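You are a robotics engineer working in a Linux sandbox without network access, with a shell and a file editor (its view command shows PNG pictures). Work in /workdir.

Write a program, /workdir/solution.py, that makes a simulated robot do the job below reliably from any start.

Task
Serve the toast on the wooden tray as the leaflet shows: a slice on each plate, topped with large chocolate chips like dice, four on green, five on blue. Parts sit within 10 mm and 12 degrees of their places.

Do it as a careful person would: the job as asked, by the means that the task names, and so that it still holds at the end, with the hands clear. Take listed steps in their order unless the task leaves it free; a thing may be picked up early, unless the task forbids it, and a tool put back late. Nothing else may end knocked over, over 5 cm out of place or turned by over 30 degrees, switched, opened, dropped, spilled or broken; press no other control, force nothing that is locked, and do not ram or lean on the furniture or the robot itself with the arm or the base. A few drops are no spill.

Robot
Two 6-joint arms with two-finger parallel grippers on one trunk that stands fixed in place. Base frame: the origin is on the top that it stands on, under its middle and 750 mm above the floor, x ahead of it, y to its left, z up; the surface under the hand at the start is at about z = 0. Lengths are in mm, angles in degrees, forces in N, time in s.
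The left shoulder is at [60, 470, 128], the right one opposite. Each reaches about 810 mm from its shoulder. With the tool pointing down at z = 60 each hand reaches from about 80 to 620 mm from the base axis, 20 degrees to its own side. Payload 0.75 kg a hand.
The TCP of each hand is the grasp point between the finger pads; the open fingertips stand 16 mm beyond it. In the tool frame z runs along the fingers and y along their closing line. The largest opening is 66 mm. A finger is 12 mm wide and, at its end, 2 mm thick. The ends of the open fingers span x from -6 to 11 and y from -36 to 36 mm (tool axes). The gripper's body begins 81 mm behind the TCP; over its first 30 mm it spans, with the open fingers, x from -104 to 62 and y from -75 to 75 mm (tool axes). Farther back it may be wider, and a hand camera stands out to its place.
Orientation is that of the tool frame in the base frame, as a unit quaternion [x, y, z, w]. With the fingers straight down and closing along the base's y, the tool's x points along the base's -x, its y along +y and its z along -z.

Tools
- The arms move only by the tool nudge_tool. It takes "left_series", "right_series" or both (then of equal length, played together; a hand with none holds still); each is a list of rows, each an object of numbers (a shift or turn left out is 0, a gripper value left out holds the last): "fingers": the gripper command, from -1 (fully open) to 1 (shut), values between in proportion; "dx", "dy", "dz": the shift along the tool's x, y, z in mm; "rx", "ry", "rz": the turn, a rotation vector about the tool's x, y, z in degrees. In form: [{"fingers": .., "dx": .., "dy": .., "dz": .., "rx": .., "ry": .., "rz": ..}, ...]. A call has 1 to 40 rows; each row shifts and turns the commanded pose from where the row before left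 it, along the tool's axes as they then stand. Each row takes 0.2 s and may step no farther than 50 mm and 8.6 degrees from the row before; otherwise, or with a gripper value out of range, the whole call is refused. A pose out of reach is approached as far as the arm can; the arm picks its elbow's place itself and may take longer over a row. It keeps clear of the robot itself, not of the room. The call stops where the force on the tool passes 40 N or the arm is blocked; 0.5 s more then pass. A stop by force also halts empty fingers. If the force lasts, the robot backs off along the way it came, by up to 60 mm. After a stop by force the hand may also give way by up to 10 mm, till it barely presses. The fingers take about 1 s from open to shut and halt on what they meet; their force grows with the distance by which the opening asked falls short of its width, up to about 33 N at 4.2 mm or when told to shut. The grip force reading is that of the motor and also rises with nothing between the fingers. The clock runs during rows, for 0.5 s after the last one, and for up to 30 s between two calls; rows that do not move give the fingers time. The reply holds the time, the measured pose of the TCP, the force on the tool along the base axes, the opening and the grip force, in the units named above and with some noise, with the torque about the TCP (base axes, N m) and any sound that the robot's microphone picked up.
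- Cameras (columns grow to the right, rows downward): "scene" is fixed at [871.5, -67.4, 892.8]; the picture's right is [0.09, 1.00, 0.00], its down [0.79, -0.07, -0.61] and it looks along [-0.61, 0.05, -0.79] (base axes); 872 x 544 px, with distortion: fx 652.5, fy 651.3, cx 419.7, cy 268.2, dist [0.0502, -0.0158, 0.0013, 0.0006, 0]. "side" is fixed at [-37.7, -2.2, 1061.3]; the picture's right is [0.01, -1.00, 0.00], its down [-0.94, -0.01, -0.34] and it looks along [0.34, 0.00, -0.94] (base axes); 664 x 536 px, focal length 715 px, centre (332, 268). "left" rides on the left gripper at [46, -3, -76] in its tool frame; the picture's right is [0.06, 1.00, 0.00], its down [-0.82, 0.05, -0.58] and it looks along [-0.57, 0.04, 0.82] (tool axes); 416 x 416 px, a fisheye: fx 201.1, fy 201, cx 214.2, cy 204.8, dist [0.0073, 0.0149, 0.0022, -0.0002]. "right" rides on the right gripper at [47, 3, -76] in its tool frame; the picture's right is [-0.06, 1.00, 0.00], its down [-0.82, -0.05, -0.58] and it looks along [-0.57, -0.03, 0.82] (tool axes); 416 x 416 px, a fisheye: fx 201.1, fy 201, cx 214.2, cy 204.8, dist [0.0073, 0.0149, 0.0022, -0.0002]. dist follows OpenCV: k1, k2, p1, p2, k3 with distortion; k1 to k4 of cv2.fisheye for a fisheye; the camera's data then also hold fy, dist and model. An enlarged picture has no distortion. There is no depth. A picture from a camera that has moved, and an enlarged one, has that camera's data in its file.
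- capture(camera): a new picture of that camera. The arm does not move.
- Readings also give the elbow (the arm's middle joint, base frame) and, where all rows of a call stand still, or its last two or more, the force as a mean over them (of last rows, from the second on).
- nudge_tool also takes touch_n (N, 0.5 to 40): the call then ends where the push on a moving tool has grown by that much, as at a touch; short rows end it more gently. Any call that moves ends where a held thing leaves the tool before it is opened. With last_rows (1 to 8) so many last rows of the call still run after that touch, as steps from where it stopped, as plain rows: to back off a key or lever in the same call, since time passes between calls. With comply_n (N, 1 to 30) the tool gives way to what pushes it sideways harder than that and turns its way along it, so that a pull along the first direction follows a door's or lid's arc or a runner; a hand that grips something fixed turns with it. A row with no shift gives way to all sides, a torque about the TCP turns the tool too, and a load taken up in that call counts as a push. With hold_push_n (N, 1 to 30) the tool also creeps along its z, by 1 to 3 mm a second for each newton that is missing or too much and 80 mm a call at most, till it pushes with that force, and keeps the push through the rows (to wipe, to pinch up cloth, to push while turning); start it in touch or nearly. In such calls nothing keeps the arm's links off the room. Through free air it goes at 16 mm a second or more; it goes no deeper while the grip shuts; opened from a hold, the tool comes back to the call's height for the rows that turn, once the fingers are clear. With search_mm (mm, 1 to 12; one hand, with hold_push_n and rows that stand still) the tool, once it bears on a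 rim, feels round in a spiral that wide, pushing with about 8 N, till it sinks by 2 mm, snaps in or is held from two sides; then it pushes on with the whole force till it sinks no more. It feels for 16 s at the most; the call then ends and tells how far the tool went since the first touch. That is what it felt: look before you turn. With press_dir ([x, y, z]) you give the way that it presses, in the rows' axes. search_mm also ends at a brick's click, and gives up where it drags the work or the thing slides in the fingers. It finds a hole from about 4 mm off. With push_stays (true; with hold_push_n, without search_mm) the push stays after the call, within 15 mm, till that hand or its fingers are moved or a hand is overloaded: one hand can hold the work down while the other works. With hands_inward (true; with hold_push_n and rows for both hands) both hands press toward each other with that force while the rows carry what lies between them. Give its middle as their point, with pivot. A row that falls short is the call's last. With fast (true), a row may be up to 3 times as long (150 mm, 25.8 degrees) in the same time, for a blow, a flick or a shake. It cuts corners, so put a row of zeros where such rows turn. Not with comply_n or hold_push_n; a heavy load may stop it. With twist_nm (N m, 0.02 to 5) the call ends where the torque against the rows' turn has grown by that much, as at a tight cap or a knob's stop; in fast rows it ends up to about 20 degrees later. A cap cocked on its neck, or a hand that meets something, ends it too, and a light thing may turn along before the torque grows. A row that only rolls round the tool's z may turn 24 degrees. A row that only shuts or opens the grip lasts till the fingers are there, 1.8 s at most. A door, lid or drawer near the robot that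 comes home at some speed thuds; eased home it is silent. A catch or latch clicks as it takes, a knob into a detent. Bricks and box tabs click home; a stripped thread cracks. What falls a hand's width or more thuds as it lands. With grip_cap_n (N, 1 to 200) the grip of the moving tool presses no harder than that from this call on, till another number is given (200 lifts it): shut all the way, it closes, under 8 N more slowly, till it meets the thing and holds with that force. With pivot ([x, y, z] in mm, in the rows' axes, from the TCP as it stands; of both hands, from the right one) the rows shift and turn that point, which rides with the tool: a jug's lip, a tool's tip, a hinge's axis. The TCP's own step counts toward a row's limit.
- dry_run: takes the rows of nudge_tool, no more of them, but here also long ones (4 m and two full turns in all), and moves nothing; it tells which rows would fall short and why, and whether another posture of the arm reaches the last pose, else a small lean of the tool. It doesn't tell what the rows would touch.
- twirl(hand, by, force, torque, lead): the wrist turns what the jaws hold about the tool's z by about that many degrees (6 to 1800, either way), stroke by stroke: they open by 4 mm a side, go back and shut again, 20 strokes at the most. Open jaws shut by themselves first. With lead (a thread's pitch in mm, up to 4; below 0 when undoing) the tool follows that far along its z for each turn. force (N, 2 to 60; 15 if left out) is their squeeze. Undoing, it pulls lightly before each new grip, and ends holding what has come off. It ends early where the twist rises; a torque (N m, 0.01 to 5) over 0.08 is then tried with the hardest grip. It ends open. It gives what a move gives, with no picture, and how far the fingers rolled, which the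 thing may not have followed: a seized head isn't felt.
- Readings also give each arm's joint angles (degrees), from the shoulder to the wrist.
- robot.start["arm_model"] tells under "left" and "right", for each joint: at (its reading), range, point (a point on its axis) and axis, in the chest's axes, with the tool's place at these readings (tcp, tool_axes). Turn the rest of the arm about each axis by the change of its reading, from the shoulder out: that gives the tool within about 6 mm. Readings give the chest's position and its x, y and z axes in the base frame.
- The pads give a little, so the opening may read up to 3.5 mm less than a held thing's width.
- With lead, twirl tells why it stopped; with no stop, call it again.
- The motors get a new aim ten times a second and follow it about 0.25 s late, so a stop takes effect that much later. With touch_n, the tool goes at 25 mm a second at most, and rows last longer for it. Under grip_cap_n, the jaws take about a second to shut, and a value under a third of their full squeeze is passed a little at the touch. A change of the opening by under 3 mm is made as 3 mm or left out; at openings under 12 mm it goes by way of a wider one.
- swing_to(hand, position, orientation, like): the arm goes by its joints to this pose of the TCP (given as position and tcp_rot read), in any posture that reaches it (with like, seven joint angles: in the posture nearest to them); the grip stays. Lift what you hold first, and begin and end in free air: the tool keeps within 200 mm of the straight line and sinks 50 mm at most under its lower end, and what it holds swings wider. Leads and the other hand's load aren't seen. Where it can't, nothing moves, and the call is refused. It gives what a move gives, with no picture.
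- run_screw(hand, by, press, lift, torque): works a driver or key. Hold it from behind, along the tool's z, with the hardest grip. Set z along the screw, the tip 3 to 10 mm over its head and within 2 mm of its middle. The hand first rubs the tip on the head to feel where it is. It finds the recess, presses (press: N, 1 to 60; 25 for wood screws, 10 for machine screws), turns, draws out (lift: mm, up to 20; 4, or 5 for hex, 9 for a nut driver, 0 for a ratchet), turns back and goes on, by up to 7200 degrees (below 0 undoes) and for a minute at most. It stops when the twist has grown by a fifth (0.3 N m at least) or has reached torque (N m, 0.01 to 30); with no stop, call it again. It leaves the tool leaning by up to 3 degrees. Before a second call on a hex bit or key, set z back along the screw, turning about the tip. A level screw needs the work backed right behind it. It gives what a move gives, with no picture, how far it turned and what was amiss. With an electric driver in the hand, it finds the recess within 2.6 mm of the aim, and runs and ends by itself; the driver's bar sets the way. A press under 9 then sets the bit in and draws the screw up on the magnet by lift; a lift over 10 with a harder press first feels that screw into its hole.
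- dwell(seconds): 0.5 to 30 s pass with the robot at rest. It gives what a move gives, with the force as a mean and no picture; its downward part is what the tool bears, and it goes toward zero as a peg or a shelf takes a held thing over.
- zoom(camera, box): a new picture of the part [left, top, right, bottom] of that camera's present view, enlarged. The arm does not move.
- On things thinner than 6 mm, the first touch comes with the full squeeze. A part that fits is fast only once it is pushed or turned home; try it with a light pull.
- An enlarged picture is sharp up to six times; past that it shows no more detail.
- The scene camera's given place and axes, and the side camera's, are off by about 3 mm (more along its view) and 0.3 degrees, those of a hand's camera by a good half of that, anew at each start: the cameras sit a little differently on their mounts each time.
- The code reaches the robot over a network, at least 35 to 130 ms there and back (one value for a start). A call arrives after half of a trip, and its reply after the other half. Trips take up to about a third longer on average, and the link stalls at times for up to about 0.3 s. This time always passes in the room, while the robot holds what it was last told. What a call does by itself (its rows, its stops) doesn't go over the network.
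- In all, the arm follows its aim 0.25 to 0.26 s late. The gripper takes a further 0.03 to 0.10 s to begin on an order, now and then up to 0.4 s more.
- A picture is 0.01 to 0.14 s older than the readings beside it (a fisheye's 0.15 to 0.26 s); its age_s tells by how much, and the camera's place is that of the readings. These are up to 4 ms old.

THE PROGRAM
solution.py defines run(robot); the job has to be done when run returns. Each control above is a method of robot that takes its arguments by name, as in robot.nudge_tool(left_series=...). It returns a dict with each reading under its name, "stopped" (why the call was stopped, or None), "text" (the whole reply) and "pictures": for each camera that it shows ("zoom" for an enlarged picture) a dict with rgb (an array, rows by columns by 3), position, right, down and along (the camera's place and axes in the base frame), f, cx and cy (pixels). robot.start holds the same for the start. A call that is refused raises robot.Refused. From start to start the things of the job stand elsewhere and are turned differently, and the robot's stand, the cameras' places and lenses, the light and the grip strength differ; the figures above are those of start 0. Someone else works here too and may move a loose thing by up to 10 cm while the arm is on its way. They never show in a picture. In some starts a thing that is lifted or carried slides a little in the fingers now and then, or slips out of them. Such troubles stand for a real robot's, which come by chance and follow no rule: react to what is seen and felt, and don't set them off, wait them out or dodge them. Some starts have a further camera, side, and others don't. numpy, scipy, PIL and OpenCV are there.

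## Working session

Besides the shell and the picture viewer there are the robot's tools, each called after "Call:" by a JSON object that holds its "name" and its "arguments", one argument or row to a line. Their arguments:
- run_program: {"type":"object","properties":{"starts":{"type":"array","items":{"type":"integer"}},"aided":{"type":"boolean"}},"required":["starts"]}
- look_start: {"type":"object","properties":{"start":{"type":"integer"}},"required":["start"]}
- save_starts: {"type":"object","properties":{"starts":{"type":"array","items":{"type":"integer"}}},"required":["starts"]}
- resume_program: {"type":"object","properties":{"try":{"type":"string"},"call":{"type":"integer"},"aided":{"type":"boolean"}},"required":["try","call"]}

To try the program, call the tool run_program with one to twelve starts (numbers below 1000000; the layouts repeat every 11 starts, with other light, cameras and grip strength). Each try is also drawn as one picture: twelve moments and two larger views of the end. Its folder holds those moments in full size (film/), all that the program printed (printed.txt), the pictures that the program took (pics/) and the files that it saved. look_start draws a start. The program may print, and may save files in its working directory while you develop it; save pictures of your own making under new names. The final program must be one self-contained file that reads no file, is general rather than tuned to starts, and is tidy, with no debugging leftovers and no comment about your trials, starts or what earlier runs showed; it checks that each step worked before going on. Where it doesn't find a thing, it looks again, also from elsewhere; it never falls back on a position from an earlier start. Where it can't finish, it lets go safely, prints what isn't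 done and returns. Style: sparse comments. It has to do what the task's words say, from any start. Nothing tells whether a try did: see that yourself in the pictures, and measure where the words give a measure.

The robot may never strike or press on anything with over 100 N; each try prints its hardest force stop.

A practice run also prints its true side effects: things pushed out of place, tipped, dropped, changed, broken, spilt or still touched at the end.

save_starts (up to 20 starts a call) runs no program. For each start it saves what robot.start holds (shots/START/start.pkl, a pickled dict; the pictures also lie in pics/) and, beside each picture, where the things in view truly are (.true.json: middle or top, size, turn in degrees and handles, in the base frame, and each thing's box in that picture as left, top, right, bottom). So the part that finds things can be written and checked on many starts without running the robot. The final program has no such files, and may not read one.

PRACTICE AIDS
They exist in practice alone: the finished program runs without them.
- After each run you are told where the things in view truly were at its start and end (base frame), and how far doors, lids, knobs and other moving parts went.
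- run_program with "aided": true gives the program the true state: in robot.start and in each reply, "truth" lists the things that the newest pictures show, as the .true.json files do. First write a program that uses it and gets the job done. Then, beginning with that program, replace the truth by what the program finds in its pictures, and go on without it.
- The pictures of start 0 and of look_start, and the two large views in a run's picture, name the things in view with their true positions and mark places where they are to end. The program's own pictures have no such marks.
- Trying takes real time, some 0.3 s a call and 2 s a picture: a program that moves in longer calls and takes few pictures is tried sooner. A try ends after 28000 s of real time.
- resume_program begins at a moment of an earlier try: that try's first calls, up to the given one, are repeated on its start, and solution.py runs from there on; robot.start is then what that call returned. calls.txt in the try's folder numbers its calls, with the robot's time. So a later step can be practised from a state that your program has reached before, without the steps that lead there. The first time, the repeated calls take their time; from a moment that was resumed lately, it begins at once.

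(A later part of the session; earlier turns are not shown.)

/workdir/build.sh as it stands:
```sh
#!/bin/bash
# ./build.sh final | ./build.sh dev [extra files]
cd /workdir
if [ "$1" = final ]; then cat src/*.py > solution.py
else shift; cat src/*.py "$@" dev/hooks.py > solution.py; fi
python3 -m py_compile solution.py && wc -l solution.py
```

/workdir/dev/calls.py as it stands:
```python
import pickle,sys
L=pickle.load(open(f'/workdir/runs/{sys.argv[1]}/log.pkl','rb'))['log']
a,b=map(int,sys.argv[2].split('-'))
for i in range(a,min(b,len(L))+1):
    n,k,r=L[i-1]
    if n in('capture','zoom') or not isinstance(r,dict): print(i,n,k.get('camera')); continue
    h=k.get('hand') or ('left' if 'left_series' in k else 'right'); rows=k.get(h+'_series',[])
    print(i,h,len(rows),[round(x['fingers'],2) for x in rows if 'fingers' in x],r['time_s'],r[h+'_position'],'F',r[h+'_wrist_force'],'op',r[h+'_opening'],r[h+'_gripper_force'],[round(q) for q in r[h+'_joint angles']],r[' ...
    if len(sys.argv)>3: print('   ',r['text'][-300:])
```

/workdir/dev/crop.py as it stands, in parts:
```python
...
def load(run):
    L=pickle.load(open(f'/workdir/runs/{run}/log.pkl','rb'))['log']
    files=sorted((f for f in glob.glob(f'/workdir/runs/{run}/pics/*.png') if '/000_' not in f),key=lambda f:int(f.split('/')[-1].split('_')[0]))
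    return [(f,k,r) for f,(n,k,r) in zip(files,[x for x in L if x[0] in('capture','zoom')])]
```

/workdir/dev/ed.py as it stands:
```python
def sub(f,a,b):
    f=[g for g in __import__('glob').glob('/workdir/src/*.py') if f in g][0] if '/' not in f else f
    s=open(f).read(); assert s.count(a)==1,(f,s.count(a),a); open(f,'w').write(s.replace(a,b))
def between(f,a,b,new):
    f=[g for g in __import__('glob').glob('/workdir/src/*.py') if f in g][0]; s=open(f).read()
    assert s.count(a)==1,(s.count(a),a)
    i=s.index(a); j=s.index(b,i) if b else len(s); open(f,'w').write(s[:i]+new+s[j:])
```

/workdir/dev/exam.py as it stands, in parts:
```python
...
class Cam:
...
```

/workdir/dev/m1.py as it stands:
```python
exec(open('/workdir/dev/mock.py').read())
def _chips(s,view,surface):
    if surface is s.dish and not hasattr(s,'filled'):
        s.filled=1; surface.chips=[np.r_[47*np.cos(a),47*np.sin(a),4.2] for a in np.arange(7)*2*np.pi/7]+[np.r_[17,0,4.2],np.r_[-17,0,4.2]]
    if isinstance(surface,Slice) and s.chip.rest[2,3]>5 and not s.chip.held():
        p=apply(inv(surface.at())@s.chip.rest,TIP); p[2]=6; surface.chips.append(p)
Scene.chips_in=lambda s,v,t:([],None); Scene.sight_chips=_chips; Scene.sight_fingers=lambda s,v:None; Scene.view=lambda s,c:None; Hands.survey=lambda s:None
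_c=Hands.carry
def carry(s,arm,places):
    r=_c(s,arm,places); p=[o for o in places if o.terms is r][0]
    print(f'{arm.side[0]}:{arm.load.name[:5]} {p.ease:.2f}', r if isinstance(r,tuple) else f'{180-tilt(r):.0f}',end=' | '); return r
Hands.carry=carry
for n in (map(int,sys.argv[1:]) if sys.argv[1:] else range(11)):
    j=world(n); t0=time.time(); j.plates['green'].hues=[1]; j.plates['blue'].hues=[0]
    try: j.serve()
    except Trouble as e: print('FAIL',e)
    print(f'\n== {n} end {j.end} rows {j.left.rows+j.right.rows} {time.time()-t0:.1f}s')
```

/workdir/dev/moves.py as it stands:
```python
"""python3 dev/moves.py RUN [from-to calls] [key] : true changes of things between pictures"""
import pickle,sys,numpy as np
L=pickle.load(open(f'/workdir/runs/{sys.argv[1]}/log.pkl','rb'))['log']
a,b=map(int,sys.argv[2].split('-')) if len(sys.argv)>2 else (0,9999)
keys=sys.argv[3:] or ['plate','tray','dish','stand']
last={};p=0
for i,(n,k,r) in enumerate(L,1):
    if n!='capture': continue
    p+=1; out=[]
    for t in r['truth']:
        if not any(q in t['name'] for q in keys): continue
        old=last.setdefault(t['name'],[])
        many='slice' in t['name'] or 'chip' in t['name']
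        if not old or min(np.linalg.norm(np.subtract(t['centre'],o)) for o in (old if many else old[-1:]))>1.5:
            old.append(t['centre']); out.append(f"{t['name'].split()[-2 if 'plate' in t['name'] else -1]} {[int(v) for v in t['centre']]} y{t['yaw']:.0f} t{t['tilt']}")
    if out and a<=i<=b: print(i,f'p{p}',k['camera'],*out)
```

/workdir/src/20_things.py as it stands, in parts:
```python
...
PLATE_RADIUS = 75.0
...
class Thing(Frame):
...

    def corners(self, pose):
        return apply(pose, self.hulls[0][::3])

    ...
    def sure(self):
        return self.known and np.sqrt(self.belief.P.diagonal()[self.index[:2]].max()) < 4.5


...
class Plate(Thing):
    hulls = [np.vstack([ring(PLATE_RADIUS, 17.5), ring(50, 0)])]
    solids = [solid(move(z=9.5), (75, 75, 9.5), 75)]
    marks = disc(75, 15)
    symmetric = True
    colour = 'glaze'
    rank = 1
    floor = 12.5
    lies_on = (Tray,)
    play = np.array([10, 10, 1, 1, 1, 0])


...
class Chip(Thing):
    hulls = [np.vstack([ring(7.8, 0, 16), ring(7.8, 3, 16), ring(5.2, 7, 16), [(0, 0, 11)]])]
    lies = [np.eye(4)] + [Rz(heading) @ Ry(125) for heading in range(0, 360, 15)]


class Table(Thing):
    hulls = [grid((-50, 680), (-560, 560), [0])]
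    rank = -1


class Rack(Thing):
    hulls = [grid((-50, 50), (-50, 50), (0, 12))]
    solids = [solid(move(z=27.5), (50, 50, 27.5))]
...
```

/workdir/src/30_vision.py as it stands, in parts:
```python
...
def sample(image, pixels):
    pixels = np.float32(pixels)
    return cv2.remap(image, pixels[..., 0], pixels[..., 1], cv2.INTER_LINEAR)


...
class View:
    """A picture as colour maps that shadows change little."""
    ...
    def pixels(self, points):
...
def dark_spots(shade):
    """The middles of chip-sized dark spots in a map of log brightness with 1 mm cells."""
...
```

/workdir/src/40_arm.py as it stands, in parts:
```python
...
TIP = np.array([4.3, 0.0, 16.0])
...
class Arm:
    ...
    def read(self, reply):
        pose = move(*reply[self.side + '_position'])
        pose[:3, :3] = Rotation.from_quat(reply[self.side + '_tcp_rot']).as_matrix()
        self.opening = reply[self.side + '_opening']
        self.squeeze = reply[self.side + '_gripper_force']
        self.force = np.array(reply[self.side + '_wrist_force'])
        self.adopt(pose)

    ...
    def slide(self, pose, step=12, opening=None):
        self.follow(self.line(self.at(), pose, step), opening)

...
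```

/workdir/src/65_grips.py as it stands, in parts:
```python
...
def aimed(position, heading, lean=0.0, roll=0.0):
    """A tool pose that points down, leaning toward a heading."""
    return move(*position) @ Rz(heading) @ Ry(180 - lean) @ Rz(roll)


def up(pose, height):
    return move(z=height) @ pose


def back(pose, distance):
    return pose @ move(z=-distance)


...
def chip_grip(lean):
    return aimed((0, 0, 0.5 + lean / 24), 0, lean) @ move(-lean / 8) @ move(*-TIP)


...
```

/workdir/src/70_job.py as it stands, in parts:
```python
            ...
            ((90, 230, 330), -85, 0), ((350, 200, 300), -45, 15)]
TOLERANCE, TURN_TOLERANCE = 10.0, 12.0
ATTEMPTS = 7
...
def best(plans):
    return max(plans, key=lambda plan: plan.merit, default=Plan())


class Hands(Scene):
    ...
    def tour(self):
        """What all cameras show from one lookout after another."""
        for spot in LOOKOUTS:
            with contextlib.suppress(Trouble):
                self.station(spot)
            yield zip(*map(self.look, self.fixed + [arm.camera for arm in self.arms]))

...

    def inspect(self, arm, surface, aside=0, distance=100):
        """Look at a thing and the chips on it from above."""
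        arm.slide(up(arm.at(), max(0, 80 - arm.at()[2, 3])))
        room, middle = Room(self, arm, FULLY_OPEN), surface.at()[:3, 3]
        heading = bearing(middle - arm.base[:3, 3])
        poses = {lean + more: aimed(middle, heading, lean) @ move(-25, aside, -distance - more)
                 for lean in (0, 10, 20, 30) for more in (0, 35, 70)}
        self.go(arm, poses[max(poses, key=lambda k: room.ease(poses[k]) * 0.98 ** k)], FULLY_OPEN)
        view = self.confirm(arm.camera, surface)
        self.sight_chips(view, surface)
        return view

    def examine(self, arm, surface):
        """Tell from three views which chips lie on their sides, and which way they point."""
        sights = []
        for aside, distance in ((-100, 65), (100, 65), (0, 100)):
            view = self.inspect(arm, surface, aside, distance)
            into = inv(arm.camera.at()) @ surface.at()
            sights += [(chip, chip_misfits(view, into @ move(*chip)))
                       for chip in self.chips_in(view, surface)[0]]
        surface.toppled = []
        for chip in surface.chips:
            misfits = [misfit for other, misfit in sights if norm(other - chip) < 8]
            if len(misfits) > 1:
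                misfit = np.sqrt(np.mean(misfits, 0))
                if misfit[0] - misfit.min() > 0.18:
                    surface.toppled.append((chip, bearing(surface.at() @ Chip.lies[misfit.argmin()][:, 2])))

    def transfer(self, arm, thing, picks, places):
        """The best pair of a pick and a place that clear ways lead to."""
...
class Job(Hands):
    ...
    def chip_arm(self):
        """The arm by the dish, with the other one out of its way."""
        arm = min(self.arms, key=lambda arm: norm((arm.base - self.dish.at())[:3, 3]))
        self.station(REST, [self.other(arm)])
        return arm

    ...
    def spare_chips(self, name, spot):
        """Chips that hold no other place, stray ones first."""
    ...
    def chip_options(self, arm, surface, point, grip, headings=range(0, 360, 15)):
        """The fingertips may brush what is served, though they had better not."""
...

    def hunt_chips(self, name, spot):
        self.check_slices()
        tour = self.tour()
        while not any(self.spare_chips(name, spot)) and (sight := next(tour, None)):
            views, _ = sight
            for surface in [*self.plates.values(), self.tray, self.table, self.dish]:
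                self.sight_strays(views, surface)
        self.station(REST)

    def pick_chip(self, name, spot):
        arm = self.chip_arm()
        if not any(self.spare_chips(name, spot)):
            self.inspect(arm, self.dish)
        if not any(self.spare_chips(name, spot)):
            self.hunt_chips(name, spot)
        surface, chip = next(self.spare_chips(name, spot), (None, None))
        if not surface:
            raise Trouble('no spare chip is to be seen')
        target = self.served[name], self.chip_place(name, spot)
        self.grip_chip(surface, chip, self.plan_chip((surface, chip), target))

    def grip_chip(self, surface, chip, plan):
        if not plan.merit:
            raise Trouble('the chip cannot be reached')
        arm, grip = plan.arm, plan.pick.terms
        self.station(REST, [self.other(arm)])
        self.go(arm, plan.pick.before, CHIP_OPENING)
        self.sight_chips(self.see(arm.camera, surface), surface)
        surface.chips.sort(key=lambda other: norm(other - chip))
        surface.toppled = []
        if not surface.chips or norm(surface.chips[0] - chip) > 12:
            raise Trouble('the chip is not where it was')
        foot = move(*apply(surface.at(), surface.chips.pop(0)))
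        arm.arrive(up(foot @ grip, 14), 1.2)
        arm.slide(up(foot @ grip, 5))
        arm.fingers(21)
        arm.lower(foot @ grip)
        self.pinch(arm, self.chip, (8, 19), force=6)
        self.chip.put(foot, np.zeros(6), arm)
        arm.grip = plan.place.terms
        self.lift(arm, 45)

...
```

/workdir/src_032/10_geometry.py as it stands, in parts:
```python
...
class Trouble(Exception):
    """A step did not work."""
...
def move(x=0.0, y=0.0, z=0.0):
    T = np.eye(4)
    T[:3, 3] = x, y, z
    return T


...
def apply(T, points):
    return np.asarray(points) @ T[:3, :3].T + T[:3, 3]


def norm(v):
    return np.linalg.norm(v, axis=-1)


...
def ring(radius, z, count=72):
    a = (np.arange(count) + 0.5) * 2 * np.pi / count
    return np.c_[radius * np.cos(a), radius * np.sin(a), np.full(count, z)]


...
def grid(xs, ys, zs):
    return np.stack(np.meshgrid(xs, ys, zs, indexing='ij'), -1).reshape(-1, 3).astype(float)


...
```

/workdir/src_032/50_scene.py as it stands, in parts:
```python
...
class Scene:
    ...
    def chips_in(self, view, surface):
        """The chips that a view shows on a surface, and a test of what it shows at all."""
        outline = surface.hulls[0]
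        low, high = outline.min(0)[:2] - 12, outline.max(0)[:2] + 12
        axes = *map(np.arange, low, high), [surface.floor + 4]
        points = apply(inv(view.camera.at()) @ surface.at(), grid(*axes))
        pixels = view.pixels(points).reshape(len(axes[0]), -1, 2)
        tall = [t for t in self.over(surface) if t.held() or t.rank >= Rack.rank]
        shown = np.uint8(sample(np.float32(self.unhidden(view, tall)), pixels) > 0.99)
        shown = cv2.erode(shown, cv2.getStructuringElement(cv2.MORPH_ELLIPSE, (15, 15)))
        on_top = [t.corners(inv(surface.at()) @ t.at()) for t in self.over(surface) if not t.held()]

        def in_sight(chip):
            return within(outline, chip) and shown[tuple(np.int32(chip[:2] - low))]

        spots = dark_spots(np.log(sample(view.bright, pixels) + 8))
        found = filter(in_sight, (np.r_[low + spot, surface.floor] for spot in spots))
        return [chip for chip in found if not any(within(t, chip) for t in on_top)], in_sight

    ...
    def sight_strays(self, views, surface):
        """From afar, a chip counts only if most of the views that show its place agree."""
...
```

```bash
cd /workdir; cat > /tmp/e.py <<'E'
exec(open('/workdir/dev/ed.py').read())
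sub('20_',"ring(7.8, 0, 16), ring(7.8, 3, 16), ring(5.2, 7, 16)","ring(7, 0, 16), ring(8, 2, 16), ring(5, 6, 16)")
sub('70_',"misfit.min() > 0.18","misfit.min() > 0.07")
sub('70_',"def inspect(self, arm, surface, aside=0, distance=100):","def inspect(self, arm, surface, offset=OVERHEAD):")
sub('70_',"aimed(middle, heading, lean) @ move(-25, aside, -distance - more)","back(aimed(middle, heading, lean) @ move(*offset), more)")
sub('70_',"""        for aside, distance in ((-100, 65), (100, 65), (0, 100)):
            view = self.inspect(arm, surface, aside, distance)""","""        for offset in (*SIDELONG, OVERHEAD):
            view = self.inspect(arm, surface, offset)""")
sub('70_',"TOLERANCE, TURN_TOLERANCE = ","# Where the hand stands to look at a thing, in its own axes.\nOVERHEAD, SIDELONG = (-25, 0, -100), [(-32, -90, -70), (-32, 90, -70)]\nTOLERANCE, TURN_TOLERANCE = ")
sub('20_',"    floor = 12.5\n    lies_on = (Tray,)\n    play = np.array([10, 10, 1, 1, 1, 0])\n",
"""    floor = 15.0
    lies_on = (Tray,)
    play = np.array([10, 10, 1, 1, 1, 0])

    def ground(self, spot):
        return np.r_[spot, 8 + 13 * (norm(spot) / PLATE_RADIUS) ** 2.4]
""")
sub('20_',"    def corners(self, pose):","    def ground(self, spot):\n        return np.r_[spot, self.floor]\n\n    def corners(self, pose):")
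sub('20_',"    rank = -1\n","    rank = -1\n\n    def sure(self):\n        return True\n")
sub('50_',"(np.r_[low + spot, surface.floor] for spot in spots)","(surface.ground(low + spot) for spot in spots)")
between('70_',"    def hunt_chips(","        surface, chip = next(self.spare","""    def hunt_chips(self):
        \"\"\"Look for chips step by step, first closely and then all over the table.\"\"\"
        surfaces = [self.dish, *self.served.values(), *self.plates.values(), self.tray]
        for surface in surfaces:
            yield self.inspect(self.chip_arm(), surface)
        for views, _ in self.tour():
            for surface in (*self.plates.values(), self.tray, self.table, self.dish):
                yield self.sight_strays(views, surface)

    def pick_chip(self, name, spot):
        if not any(self.spare_chips(name, spot)):
            for _ in self.hunt_chips():
                if any(self.spare_chips(name, spot)):
                    break
        self.chip_arm()
""")
sub('70_',"""        arm.slide(up(foot @ grip, 5))
""","""        arm.slide(up(foot @ grip, 5))
        if arm.force[2] > 5:
            raise Trouble('the fingers have come down on something')
""")
E
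python3 /tmp/e.py; cat > /tmp/x.py <<'E'
__name__='x'; exec(open('/workdir/dev/exam.py').read())
ims=[]
for r,idx in ((36,(3,4,5)),(38,(0,1,2)),(35,(2,5)),(37,(2,5))):
    D=pickle.load(open(f'runs/035_start{r}/exam.pkl','rb'))
    for i in idx:
        d=D[i]; v=View(Cam(d),d['pic']); ax=np.arange(-87,87.)
        px=v.pixels(apply(d['into'],grid(ax,ax,[1]))).reshape(174,174,2); im=sample(d['pic']['rgb'],px).copy()
        for s in dark_spots(np.log(sample(v.bright,px)+8)): cv2.circle(im,tuple(int(u) for u in s[::-1]),12,(255,0,255),1)
        ims.append(cv2.resize(im,None,fx=1.4,fy=1.4))
cv2.imwrite('pics/m.png',np.vstack([np.hstack(ims[:5]),np.hstack(ims[5:])])[...,::-1])
E
python3 /tmp/x.py
```

```text
(no output)
```

View /workdir/pics/m.png

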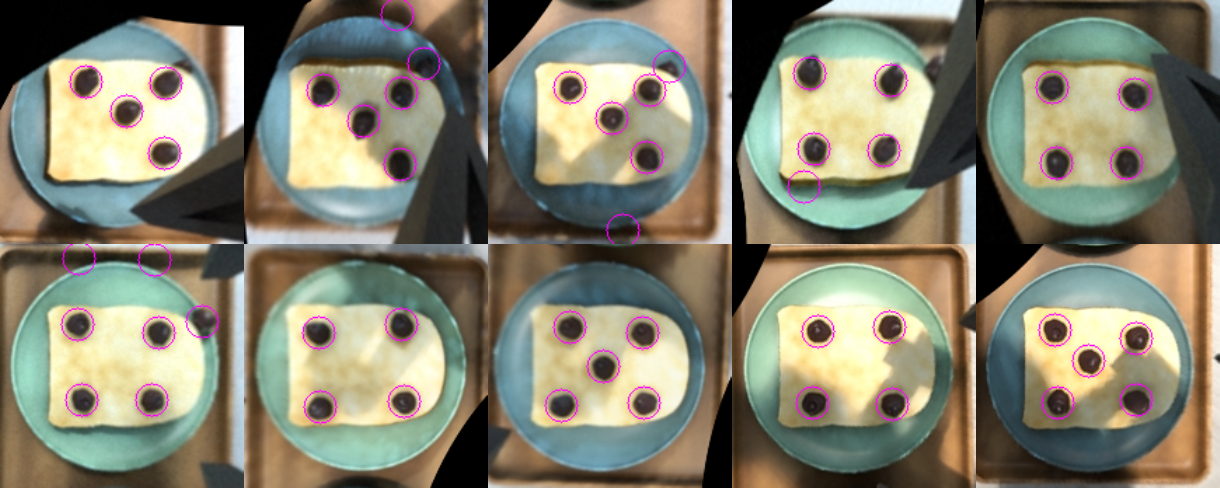

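```bash
cd /workdir; cat > /tmp/x.py <<'E'
__name__='x'; exec(open('/workdir/dev/exam.py').read())
R={'on':[],'off':[]}
for r in (35,36,37,38):
    D=pickle.load(open(f'runs/035_start{r}/exam.pkl','rb'))
    for i,d in enumerate(D[:6]):
        v=View(Cam(d),d['pic']); ax=np.arange(-200,200.)
        px=v.pixels(apply(d['into'],grid(ax,ax,[-5]))).reshape(400,400,2); sh=np.log(sample(v.bright,px)+8); w=sample(v.warm,px); ins=sample(np.float32(v.inside),px)
        for s in dark_spots(sh):
            at=lambda im,rad:sample(im,(s+ring(rad,0,24)[:,:2])[None,:,::-1])[0]
            if at(ins,14).min()<1 or px[int(s[0]),int(s[1]),1]>(175 if abs(px[int(s[0]),int(s[1]),0]-215)>45 else 260): continue
            prof=np.array([at(sh,q) for q in np.arange(0,14,1.)]); g=(prof[6:]-prof[3:-3]).max(0)
            f=np.array([np.percentile(g,25),np.percentile(g,50),np.sort(prof[13])[7]-prof[:7].mean(),np.exp(prof[:6].mean())/100,at(w,3).mean()])*100
            if abs(s[1]-200)<42 and min(abs(s[0]-200),abs(abs(s[0]-200)-162))<42: R['on'].append(f)
            else: print(r,i,(s-200).round(),f.round())
print(np.percentile(R['on'],[0,5,50,95,100],axis=0).round())
E
python3 /tmp/x.py
```

```text
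35 0 [-17. -45.] [ 78.  88. 119.  68.  13.]
35 0 [ 39. -43.] [ 70.  84. 101.  66.  10.]
35 1 [-43.  29.] [ 78.  87. 101.  71.  15.]
35 2 [84. -5.] [ 48.  75. 113.  33.  13.]
36 0 [-74.  43.] [23. 35. 66. 71. 34.]
36 0 [-70.  75.] [25. 36. 64. 62. 42.]
36 0 [ 84. -10.] [39. 94. 78. 30. 29.]
36 0 [128.  46.] [61. 70. 76. 57. 16.]
36 1 [91. 16.] [26. 41. 67. 51. 30.]
36 1 [133.  45.] [34. 44. 73. 53. 17.]
36 2 [87. 17.] [31. 58. 62. 28. 34.]
36 4 [-82.  -7.] [ 21. 114.  43.  35.  32.]
36 4 [-74.  22.] [34. 44. 77. 59. 37.]
36 4 [-38.  42.] [35. 48. 71. 39.  6.]
36 5 [-86.  -4.] [ 52.  84. 133.  40.  15.]
36 5 [-40.  45.] [54. 57. 60. 86. 13.]
37 2 [85.  9.] [32. 78. 39. 28. 42.]
37 3 [ 49. -64.] [49. 66. 77. 70. 25.]
37 5 [-84.  -8.] [ 64. 103. 126.  36.  25.]
38 0 [81. -2.] [ 28. 107.  64.  37.  20.]
38 2 [-78.  26.] [37. 63. 82. 57. 23.]
38 2 [-33.  62.] [38. 54. 73. 72. 15.]
38 4 [-82.  -8.] [34. 68. 65. 42. 21.]
38 5 [-84. -13.] [34. 89. 85. 27. 13.]
38 5 [ 13. 126.] [ 57.  65. 102.  65.   4.]
[[ 19.  24.  48.  33.  -3.]
 [ 58.  69.  82.  45.   7.]
 [ 81.  88. 111.  66.  15.]
 [ 99. 105. 130.  95.  30.]
 [110. 114. 135. 125.  37.]]
```

```bash
cd /workdir; cat > /tmp/e.py <<'E'
exec(open('/workdir/dev/ed.py').read())
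sub('70_',"""        surfaces = [self.dish, *self.served.values(), *self.plates.values(), self.tray]
        for surface in surfaces:
""","""        for surface in (self.dish, *self.served.values(), *self.plates.values()):
""")
E
python3 /tmp/e.py; cat > dev/xtopple.py <<'E'

_n = [0]; _lc = Job.lay_chip; _pc = Job.plan_chip
TOP = (1, 3, 5, 8)
def _plan_chip(s, source, target):
    if _n[0] + 1 not in TOP: return _pc(s, source, target)
    plans = []
    for arm, a, b in itertools.product([s.chip_arm()], (36, 24), (48, 40)):
        G = aimed((0, 0, 9), 0, b, 180) @ move(z=4) @ move(*-TIP)
        p = s.transfer(arm, s.chip, s.chip_options(arm, *source, chip_grip(a)), s.chip_options(arm, *target, G))
        plans.append(p._replace(merit=p.merit ** .3 * math.exp((a + b) / 10)))
    return best(plans) if best(plans).merit else _pc(s, source, target)
def _lay_chip(s, toast, point):
    _n[0] += 1; _lc(s, toast, point)
Job.lay_chip = _lay_chip; Job.plan_chip = _plan_chip
E
./build.sh dev dev/talk.py dev/xtopple.py; timeout 300 python3 dev/m1.py 4 2>&1 | tail -3
```

```text
2051 solution.py
l:green 0.57 45 | r:blue  0.31 45 | l:slice 0.64 (0, 53) | l:slice 0.63 (0, 53) | r:chip 0.78 0 | r:chip 0.75 0 | r:chip 0.81 0 | r:chip 0.80 0 | r:chip 0.66 0 | r:chip 0.66 0 | r:chip 0.62 12 | r:chip 0.71 0 | r:chip 0.67 0 | 
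== 4 end 180 rows 1614 58.0s
```

Call:
{"name": "run_program", "arguments": {
  "starts": [39,40,41,42],
  "aided": true
}}

```text
start 39: the program ran to its end; ended at 176 s after 95 calls; force stops 0; side effects: none; picture: runs/036_start39/film.png
truly, at the start (base frame, mm): wooden tray middle [274.0, -12.0, 9.0], turned 1.0 degrees; green plate middle [163.0, 277.0, 10.0], turned 115.0 degrees; toast slice middle [431.0, 204.0, 67.0], turned -94.0 degrees; large chocolate chip middle [498.0, -424.0, 10.0], turned -79.0 degrees; large chocolate chip middle [526.0, -394.0, 10.0], turned -32.0 degrees; large chocolate chip middle [519.0, -353.0, 10.0], turned 15.0 degrees; large chocolate chip middle [484.0, -333.0, 10.0], turned 62.0 degrees; blue plate middle [263.0, -298.0, 10.0], turned -131.0 degrees; toast slice middle [483.0, 200.0, 67.0], turned -94.0 degrees; large chocolate chip middle [446.0, -348.0, 10.0], turned 109.0 degrees; large chocolate chip middle [434.0, -387.0, 10.0], turned 156.0 degrees; large chocolate chip middle [457.0, -421.0, 10.0], turned -157.0 degrees; large chocolate chip middle [495.0, -388.0, 10.0], turned -110.0 degrees; large chocolate chip middle [465.0, -372.0, 10.0], turned -63.0 degrees; wide yellow dish middle [481.0, -380.0, 16.0], turned -79.0 degrees; wooden toast stand middle [457.0, 202.0, 28.0], turned -94.0 degrees
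truly, at the end (base frame, mm): wooden tray middle [274.0, -12.0, 9.0], turned 1.0 degrees; green plate middle [183.0, -28.0, 15.0], turned 133.0 degrees; toast slice middle [431.0, 204.0, 67.0], turned -94.0 degrees; large chocolate chip middle [498.0, -424.0, 10.0], turned -79.0 degrees; large chocolate chip middle [526.0, -394.0, 10.0], turned -32.0 degrees; large chocolate chip middle [519.0, -353.0, 10.0], turned 15.0 degrees; large chocolate chip middle [484.0, -333.0, 10.0], turned 62.0 degrees; blue plate middle [263.0, -298.0, 10.0], turned -131.0 degrees; toast slice middle [483.0, 200.0, 67.0], turned -94.0 degrees; large chocolate chip middle [446.0, -348.0, 10.0], turned 109.0 degrees; large chocolate chip middle [434.0, -387.0, 10.0], turned 156.0 degrees; large chocolate chip middle [457.0, -421.0, 10.0], turned -157.0 degrees; large chocolate chip middle [495.0, -388.0, 10.0], turned -110.0 degrees; large chocolate chip middle [465.0, -372.0, 10.0], turned -63.0 degrees; wide yellow dish middle [481.0, -380.0, 16.0], turned -79.0 degrees; wooden toast stand middle [457.0, 202.0, 28.0], turned -94.0 degrees
STOPPED 42 stopped in row 6 (left hand): the held thing left the tool; the commanded pose is now the measured one
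green plate on the tray: stopped in row 6 (left hand): the held thing left the tool; the commanded pose is now the measured one; looking again
Stopped: not found: green plate
Not done: green plate on the tray, blue plate on the tray, slice on the green plate, slice on the blue plate, chip 1 on green, chip 2 on green, chip 3 on green, chip 4 on green, chip 1 on blue, chip 2 on blue, chip 3 on blue, chip 4 on blue, chip 5 on blue
END plate 17.7 slice 320.6/337.8 y-95 z67 chips 468.3/568.8 t0 | plate 301.8 slice 225.1/528.7 y-95 z67 chips 381.2/568.8 t0
calls 95 pics 40 time 175.7

start 40: the program ran to its end; ended at 338 s after 179 calls; force stops 0; side effects: none; picture: runs/036_start40/film.png
truly, at the start (base frame, mm): wooden tray middle [286.0, 20.0, 9.0], turned 174.0 degrees; green plate middle [214.0, 306.0, 10.0], turned 174.0 degrees; toast slice middle [377.0, 262.0, 67.0], turned -84.0 degrees; large chocolate chip middle [458.0, -332.0, 10.0], turned -89.0 degrees; large chocolate chip middle [490.0, -307.0, 10.0], turned -42.0 degrees; large chocolate chip middle [491.0, -266.0, 10.0], turned 5.0 degrees; large chocolate chip middle [459.0, -240.0, 10.0], turned 52.0 degrees; blue plate middle [147.0, -254.0, 10.0], turned 90.0 degrees; toast slice middle [428.0, 268.0, 67.0], turned -84.0 degrees; large chocolate chip middle [419.0, -249.0, 10.0], turned 99.0 degrees; large chocolate chip middle [401.0, -286.0, 10.0], turned 146.0 degrees; large chocolate chip middle [418.0, -323.0, 10.0], turned -167.0 degrees; large chocolate chip middle [461.0, -296.0, 10.0], turned -120.0 degrees; large chocolate chip middle [434.0, -276.0, 10.0], turned -73.0 degrees; wide yellow dish middle [448.0, -286.0, 16.0], turned -89.0 degrees; wooden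 toast stand middle [403.0, 265.0, 28.0], turned -84.0 degrees
truly, at the end (base frame, mm): wooden tray middle [286.0, 20.0, 9.0], turned 174.0 degrees; green plate middle [205.0, 30.0, 15.0], turned 167.0 degrees; toast slice middle [367.0, 356.0, 45.0], turned 97.0 degrees; large chocolate chip middle [458.0, -332.0, 10.0], turned -89.0 degrees; large chocolate chip middle [490.0, -307.0, 10.0], turned -42.0 degrees; large chocolate chip middle [491.0, -266.0, 10.0], turned 5.0 degrees; large chocolate chip middle [459.0, -240.0, 10.0], turned 52.0 degrees; blue plate middle [368.0, 12.0, 15.0], turned 62.0 degrees; toast slice middle [206.0, 35.0, 23.0], turned 175.0 degrees; large chocolate chip middle [419.0, -249.0, 10.0], turned 99.0 degrees; large chocolate chip middle [401.0, -286.0, 10.0], turned 146.0 degrees; large chocolate chip middle [418.0, -323.0, 10.0], turned -167.0 degrees; large chocolate chip middle [461.0, -296.0, 10.0], turned -120.0 degrees; large chocolate chip middle [434.0, -276.0, 10.0], turned -73.0 degrees; wooden toast stand middle [402.0, 265.0, 28.0], turned -84.0 degrees; wide yellow dish middle [448.0, -286.0, 16.0], turned -89.0 degrees
slice on the blue plate: the slice has not come along; looking again
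Stopped: not found: slice
Not done: slice on the blue plate, chip 1 on green, chip 2 on green, chip 3 on green, chip 4 on green, chip 1 on blue, chip 2 on blue, chip 3 on blue, chip 4 on blue, chip 5 on blue
END plate 1.6 slice 3.9/2.4 y1 z23 chips 386.2/389.1 t0 | plate 1.5 slice 162.2/163.5 y1 z23 chips 299.1/389.1 t0
calls 179 pics 59 time 338.2

start 41: the program ran to its end; ended at 1078 s after 557 calls; force stops 0; side effects: none; picture: runs/036_start41/film.png
truly, at the start (base frame, mm): wooden tray middle [245.0, 0.0, 9.0], turned -90.0 degrees; green plate middle [18.0, 178.0, 10.0], turned -17.0 degrees; toast slice middle [334.0, 283.0, 67.0], turned -94.0 degrees; large chocolate chip middle [378.0, -335.0, 10.0], turned -81.0 degrees; large chocolate chip middle [407.0, -305.0, 10.0], turned -34.0 degrees; large chocolate chip middle [402.0, -265.0, 10.0], turned 13.0 degrees; large chocolate chip middle [367.0, -244.0, 10.0], turned 60.0 degrees; blue plate middle [123.0, -274.0, 10.0], turned 179.0 degrees; toast slice middle [386.0, 280.0, 67.0], turned -94.0 degrees; large chocolate chip middle [329.0, -257.0, 10.0], turned 107.0 degrees; large chocolate chip middle [316.0, -296.0, 10.0], turned 154.0 degrees; large chocolate chip middle [338.0, -330.0, 10.0], turned -159.0 degrees; large chocolate chip middle [377.0, -299.0, 10.0], turned -112.0 degrees; large chocolate chip middle [347.0, -282.0, 10.0], turned -65.0 degrees; wide yellow dish middle [362.0, -290.0, 16.0], turned -81.0 degrees; leaflet middle [572.0, 28.0, 133.0], turned -90.0 degrees
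truly, at the end (base frame, mm): wooden tray middle [244.0, -2.0, 9.0], turned -90.0 degrees; green plate middle [243.0, 79.0, 15.0], turned -48.0 degrees; toast slice middle [245.0, -78.0, 23.0], turned -91.0 degrees; large chocolate chip middle [265.0, -104.0, 34.0], turned -121.0 degrees; large chocolate chip middle [242.0, -78.0, 35.0], turned -18.0 degrees; large chocolate chip middle [220.0, 57.0, 34.0], turned 49.0 degrees; large chocolate chip middle [220.0, 100.0, 34.0], turned 166.0 degrees; blue plate middle [243.0, -81.0, 15.0], turned -119.0 degrees; toast slice middle [252.0, 80.0, 23.0], turned -89.0 degrees; large chocolate chip middle [275.0, 56.0, 35.0], turned 168.0 degrees; large chocolate chip middle [215.0, -103.0, 35.0], turned -172.0 degrees; large chocolate chip middle [216.0, -57.0, 35.0], turned -111.0 degrees; large chocolate chip middle [270.0, -55.0, 35.0], turned -82.0 degrees; large chocolate chip middle [276.0, 105.0, 36.0], turned -62.0 degrees; wooden toast stand middle [359.0, 282.0, 28.0], turned -94.0 degrees; wide yellow dish middle [371.0, -288.0, 16.0], turned -77.0 degrees
chip 1 on green: the fingers have come down on something; looking again
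The toast is served.
END plate 1.0 slice 5.4/6.4 y1 z23 chips 5.4/4.0 t1 | plate 2.2 slice 5.3/3.1 y-1 z23 chips 6.7/4.2 t123
calls 557 pics 112 time 1078.0

start 42: the program ran to its end; ended at 1141 s after 585 calls; force stops 0; side effects: none; picture: runs/036_start42/film.png
truly, at the start (base frame, mm): wooden tray middle [242.0, 9.0, 9.0], turned 90.0 degrees; green plate middle [222.0, 350.0, 10.0], turned -117.0 degrees; toast slice middle [372.0, 300.0, 67.0], turned -85.0 degrees; large chocolate chip middle [403.0, -388.0, 10.0], turned -70.0 degrees; large chocolate chip middle [426.0, -354.0, 10.0], turned -23.0 degrees; large chocolate chip middle [413.0, -315.0, 10.0], turned 24.0 degrees; large chocolate chip middle [375.0, -301.0, 10.0], turned 71.0 degrees; blue plate middle [62.0, -269.0, 10.0], turned 97.0 degrees; toast slice middle [424.0, 304.0, 67.0], turned -85.0 degrees; large chocolate chip middle [340.0, -322.0, 10.0], turned 118.0 degrees; large chocolate chip middle [334.0, -362.0, 10.0], turned 165.0 degrees; large chocolate chip middle [362.0, -392.0, 10.0], turned -148.0 degrees; large chocolate chip middle [395.0, -353.0, 10.0], turned -101.0 degrees; large chocolate chip middle [363.0, -343.0, 10.0], turned -54.0 degrees; wooden toast stand middle [398.0, 302.0, 28.0], turned -85.0 degrees; wide yellow dish middle [379.0, -348.0, 16.0], turned -70.0 degrees
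truly, at the end (base frame, mm): wooden tray middle [242.0, 9.0, 9.0], turned 90.0 degrees; green plate middle [241.0, 91.0, 15.0], turned 131.0 degrees; toast slice middle [249.0, -69.0, 23.0], turned -88.0 degrees; large chocolate chip middle [218.0, -49.0, 35.0], turned -14.0 degrees; large chocolate chip middle [271.0, -48.0, 35.0], turned 18.0 degrees; large chocolate chip middle [243.0, -73.0, 35.0], turned 36.0 degrees; large chocolate chip middle [219.0, 67.0, 35.0], turned 143.0 degrees; blue plate middle [242.0, -71.0, 15.0], turned 57.0 degrees; toast slice middle [248.0, 92.0, 23.0], turned -89.0 degrees; large chocolate chip middle [219.0, 121.0, 35.0], turned 168.0 degrees; large chocolate chip middle [270.0, 110.0, 35.0], turned -61.0 degrees; large chocolate chip middle [217.0, -94.0, 34.0], turned -106.0 degrees; large chocolate chip middle [270.0, -95.0, 35.0], turned -55.0 degrees; large chocolate chip middle [271.0, 69.0, 35.0], turned -57.0 degrees; wide yellow dish middle [371.0, -349.0, 16.0], turned -73.0 degrees; wooden toast stand middle [396.0, 301.0, 28.0], turned -86.0 degrees
green plate on the tray: the green plate has moved; looking again
The toast is served.
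END plate 1.4 slice 3.9/4.4 y1 z23 chips 8.1/6.7 t1 | plate 1.0 slice 5.2/4.7 y2 z23 chips 3.2/5.1 t1
calls 585 pics 114 time 1140.6
```

```bash
cd /workdir; for s in 39 40; do echo == $s; cut -c1-190 runs/036_start$s/diag.txt | head -20; done; for s in 41 42; do echo == $s; grep -h "examine\|righted\|t[0-9][0-9]*[0-9]$" runs/036_start$s/diag.txt | grep -v slice | cut -c1-200; done; python3 dev/calls.py 036_start39 34-52 | cut -c1-170; python3 dev/moves.py 036_start39 20-95 plate
```

```text
== 39
l op 4.3/32.9 -> 2.7/33.4 h-131 l44 
== 40
[16 p10] refit green plate 0.79->1.00
l op 5.7/20.1 -> 3.4/19.8 h-130 l45 open [-1.2 -0.6] T [-0.6  1.5] z5-24 y173 t0 [47 p18] green [-1.  -0.4  0.1] T [-0.6  1.5] z5-24 y173 t0
r op 5.7/19.8 -> 3.0/19.4 h131 l45 [73 p25] right misses ['rack']
open [3.5 2.5] T [3.3 1.8] z5-24 y69 t0 [82 p26] right misses ['rack']
open [0.6 0.5] T [1.4 0.6] z5-24 y68 t0 [86 p27] blue [0.7 1.  0.2] T [1.4 0.6] z5-24 y68 t0
l op 11.8/1.1 -> 11.8/2.1 h-111 l47 [114 p33] slice [-0.9  4.1  2.1  1.2  0.1  1.5] T [-0.1  3.9] z16-30 y-179 t180
l op 11.8/0.9 
== 41
r op 16.0/6.7 -> 16.0/6.8 h-150 l48 [183 p47] chip m0.19 [-1.7  4.6] T [-1.  5.] z25-45 y-46 t130
[235 p54] chip m0.43 [3.9 2. ] T [4. 2.] z23-45 y106 t129
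r op 13.3/7.7 -> 13.3/7.9 h105 l48 [282 p60] chip m1.09 [-2.8 -8.7] T [-1. -9.] z22-47 y-97 t126
r op 14.4/6.8 -> 14.4/7.0 h151 l0 [304 p63] chip m0.08 [-1.3  2.4] T [1. 2.] z23-47 y-104 t126
r op 15.3/4.5 -> 15.3/4.7 h90 l48 [348 p70] chip m0.79 [ 5.1 -0.3] T [ 4. -4.] z23-46 y-40 t124
r op 14.6/6.6 -> 14.6/6.8 h156 l0 [370 p73] chip m0.19 [-2.7 -2.2] T [-3. -5.] z23-46 y-31 t123
[423 p82] examine [(array([-26.,  25.]), -45), (array([-19., -32.]), 15)] true [(array([-26.,  25.]), 130), (array([-19., -32.]), 129)]
[432 p85] examine [(array([ 0., -1.]), -45)] true [(array([ 0., -1.]), 127), (array([25., 25.]), 123)]
r op 16.2/6.3 -> 16.2/6.4 h121 l48 [461 p89] righted 1 [1.7 0.8 0. ]
[484 p93] righted 1 [-1.1 -1.2  0. ]
[493 p96] examine [(array([-20., -32.]), 15)] true [(array([-20., -32.]), 129)]
[502 p99] examine [] true [(array([25., 24.]), 123)]
l op 14.2/6.6 -> 14.2/7.0 h75 l48 [524 p102] righted 1 [-0.   2.1  0. ]
[534 p105] examine [] true []
[543 p108] examine [] true [(array([25., 24.]), 123)]
== 42
[210 p52] chip m0.28 [1.4 2.2] T [2. 0.] z23-48 y48 t124
r op 14.3/5.6 -> 14.3/6.0 h-135 l48 [257 p59] chip m0.20 [-2.6  3.2] T [-2.  2.] z24-46 y66 t129
r op 14.9/5.7 -> 14.9/6.7 h-150 l48 [307 p65] chip m1.28 [11.2  4.7] T [10.  4.] z25-45 y106 t130
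r op 16.2/3.6 -> 16.2/3.4 h9 l0 [329 p68] chip m0.20 [0.6 3.5] T [-1.  2.] z25-45 y106 t130
r op 16.2/4.6 -> 16.2/3.8 h90 l48 [374 p74] chip m0.26 [-3.9  1.5] T [-3. -1.] z24-46 y-58 t130
[435 p83] examine [(array([-24., -28.]), -29), (array([-19.,  24.]), -148)] true [(array([-24., -28.]), 129), (array([-19.,  24.]), 124)]
[444 p86] examine [(array([ 3., -2.]), 121), (array([24., 23.]), -163)] true [(array([ 3., -2.]), 130), (array([24., 23.]), 130)]
l op 13.2/6.3 -> 13.0/5.8 h91 l48 [467 p89] righted 1 [-4.3  2.1  0. ]
r op 16.2/6.3 -> 15.9/6.0 h-150 l48 [489 p92] righted 1 [-0.2 -2.7  0. ]
[498 p95] examine [(array([-19.,  25.]), -148)] true [(array([-19.,  25.]), 124)]
[507 p98] examine [(array([24., 23.]), -163)] true [(array([24., 23.]), 131)]
l op 15.1/6.1 -> 15.1/5.8 h-30 l47 [529 p101] righted 1 [ 1.7 -0.4  0. ]
r op 15.1/5.8 -> 15.1/5.8 h-150 l47 [553 p104] righted 1 [ 2.6 -0.3  0. ]
[562 p107] examine [] true []
[571 p110] examine [] true []
34 left 29 [] 91.2 [253.7, 40.7, 95.7] F [0.3, 0.6, 0.6] op 2.7 33.4 [47, 22, 0, 100, 58, 65, -19] 
35 capture scene
36 capture side
37 capture left
38 left 2 [] 94.5 [256.6, 41.4, 86.4] F [0.7, -0.3, 0.9] op 2.7 32.8 [46, 23, 0, 101, 59, 63, -20] 
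39 left 2 [] 95.4 [253.9, 40.4, 85.5] F [1.0, -1.4, -2.9] op 2.7 33.1 [47, 23, 0, 101, 59, 63, -20] 
40 left 2 [] 96.4 [254.6, 39.8, 89.7] F [0.3, -1.4, -3.9] op 2.7 33.2 [47, 23, 0, 101, 59, 63, -20] 
41 left 2 [] 97.4 [256.1, 41.2, 88.9] F [-1.1, 1.3, -0.1] op 2.7 33.1 [46, 23, 0, 101, 59, 63, -21] 
42 left 6 [] 98.9 [256.5, 40.3, 49.5] F [-0.1, -0.1, 1.4] op 0.0 26.4 [47, 27, 0, 102, 62, 60, -26] stopped in row 6 (left hand): the held thing left the tool; the comman
43 left 1 [] 99.7 [256.5, 40.2, 49.5] F [-0.2, 1.0, -0.2] op 0.0 25.9 [47, 27, 0, 102, 62, 60, -26] 
44 left 1 [] 100.4 [256.5, 40.2, 49.5] F [-0.8, 0.9, -0.9] op 0.0 26.1 [47, 27, 0, 102, 62, 60, -26] 
45 left 1 [] 101.2 [256.5, 40.2, 49.5] F [-0.5, 0.6, -0.3] op 0.0 26.2 [47, 27, 0, 102, 62, 60, -26] 
46 left 2 [0.58] 102.3 [256.5, 40.2, 49.5] F [-0.9, 0.8, -0.5] op 13.9 0.1 [47, 27, 0, 102, 62, 60, -26] 
47 left 6 [] 104.1 [268.8, 57.6, 70.4] F [1.3, -2.3, -1.8] op 13.9 0.0 [44, 24, 0, 102, 60, 63, -25] 
48 left 8 [] 106.3 [268.5, 58.6, 110.4] F [0.2, 0.7, -1.6] op 13.9 0.1 [44, 20, 0, 100, 57, 67, -19] 
49 left 8 [] 108.5 [267.4, 59.9, 148.8] F [1.3, -1.2, -2.1] op 13.9 0.0 [44, 17, 0, 97, 55, 71, -14] 
50 right 1 [] 109.2 [297.9, -437.3, 298.8] F [0.8, 0.9, 0.0] op 66.0 0.0 [7, -21, 0, 97, 1, 104, 7] 
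51 right 1 [] 110.0 [297.9, -437.3, 298.8] F [-1.2, 0.6, -0.1] op 66.0 0.2 [7, -21, 0, 97, 1, 104, 7] 
52 right 1 [] 110.8 [297.9, -437.3, 298.8] F [-0.6, -0.3, 0.2] op 66.0 0.1 [7, -21, 0, 97, 1, 104, 7] 
33 p13 left green [163, 279, 49] y114 t15
35 p14 scene green [192, -11, 49] y134 t17
56 p17 scene green [183, -28, 15] y133 t0
```

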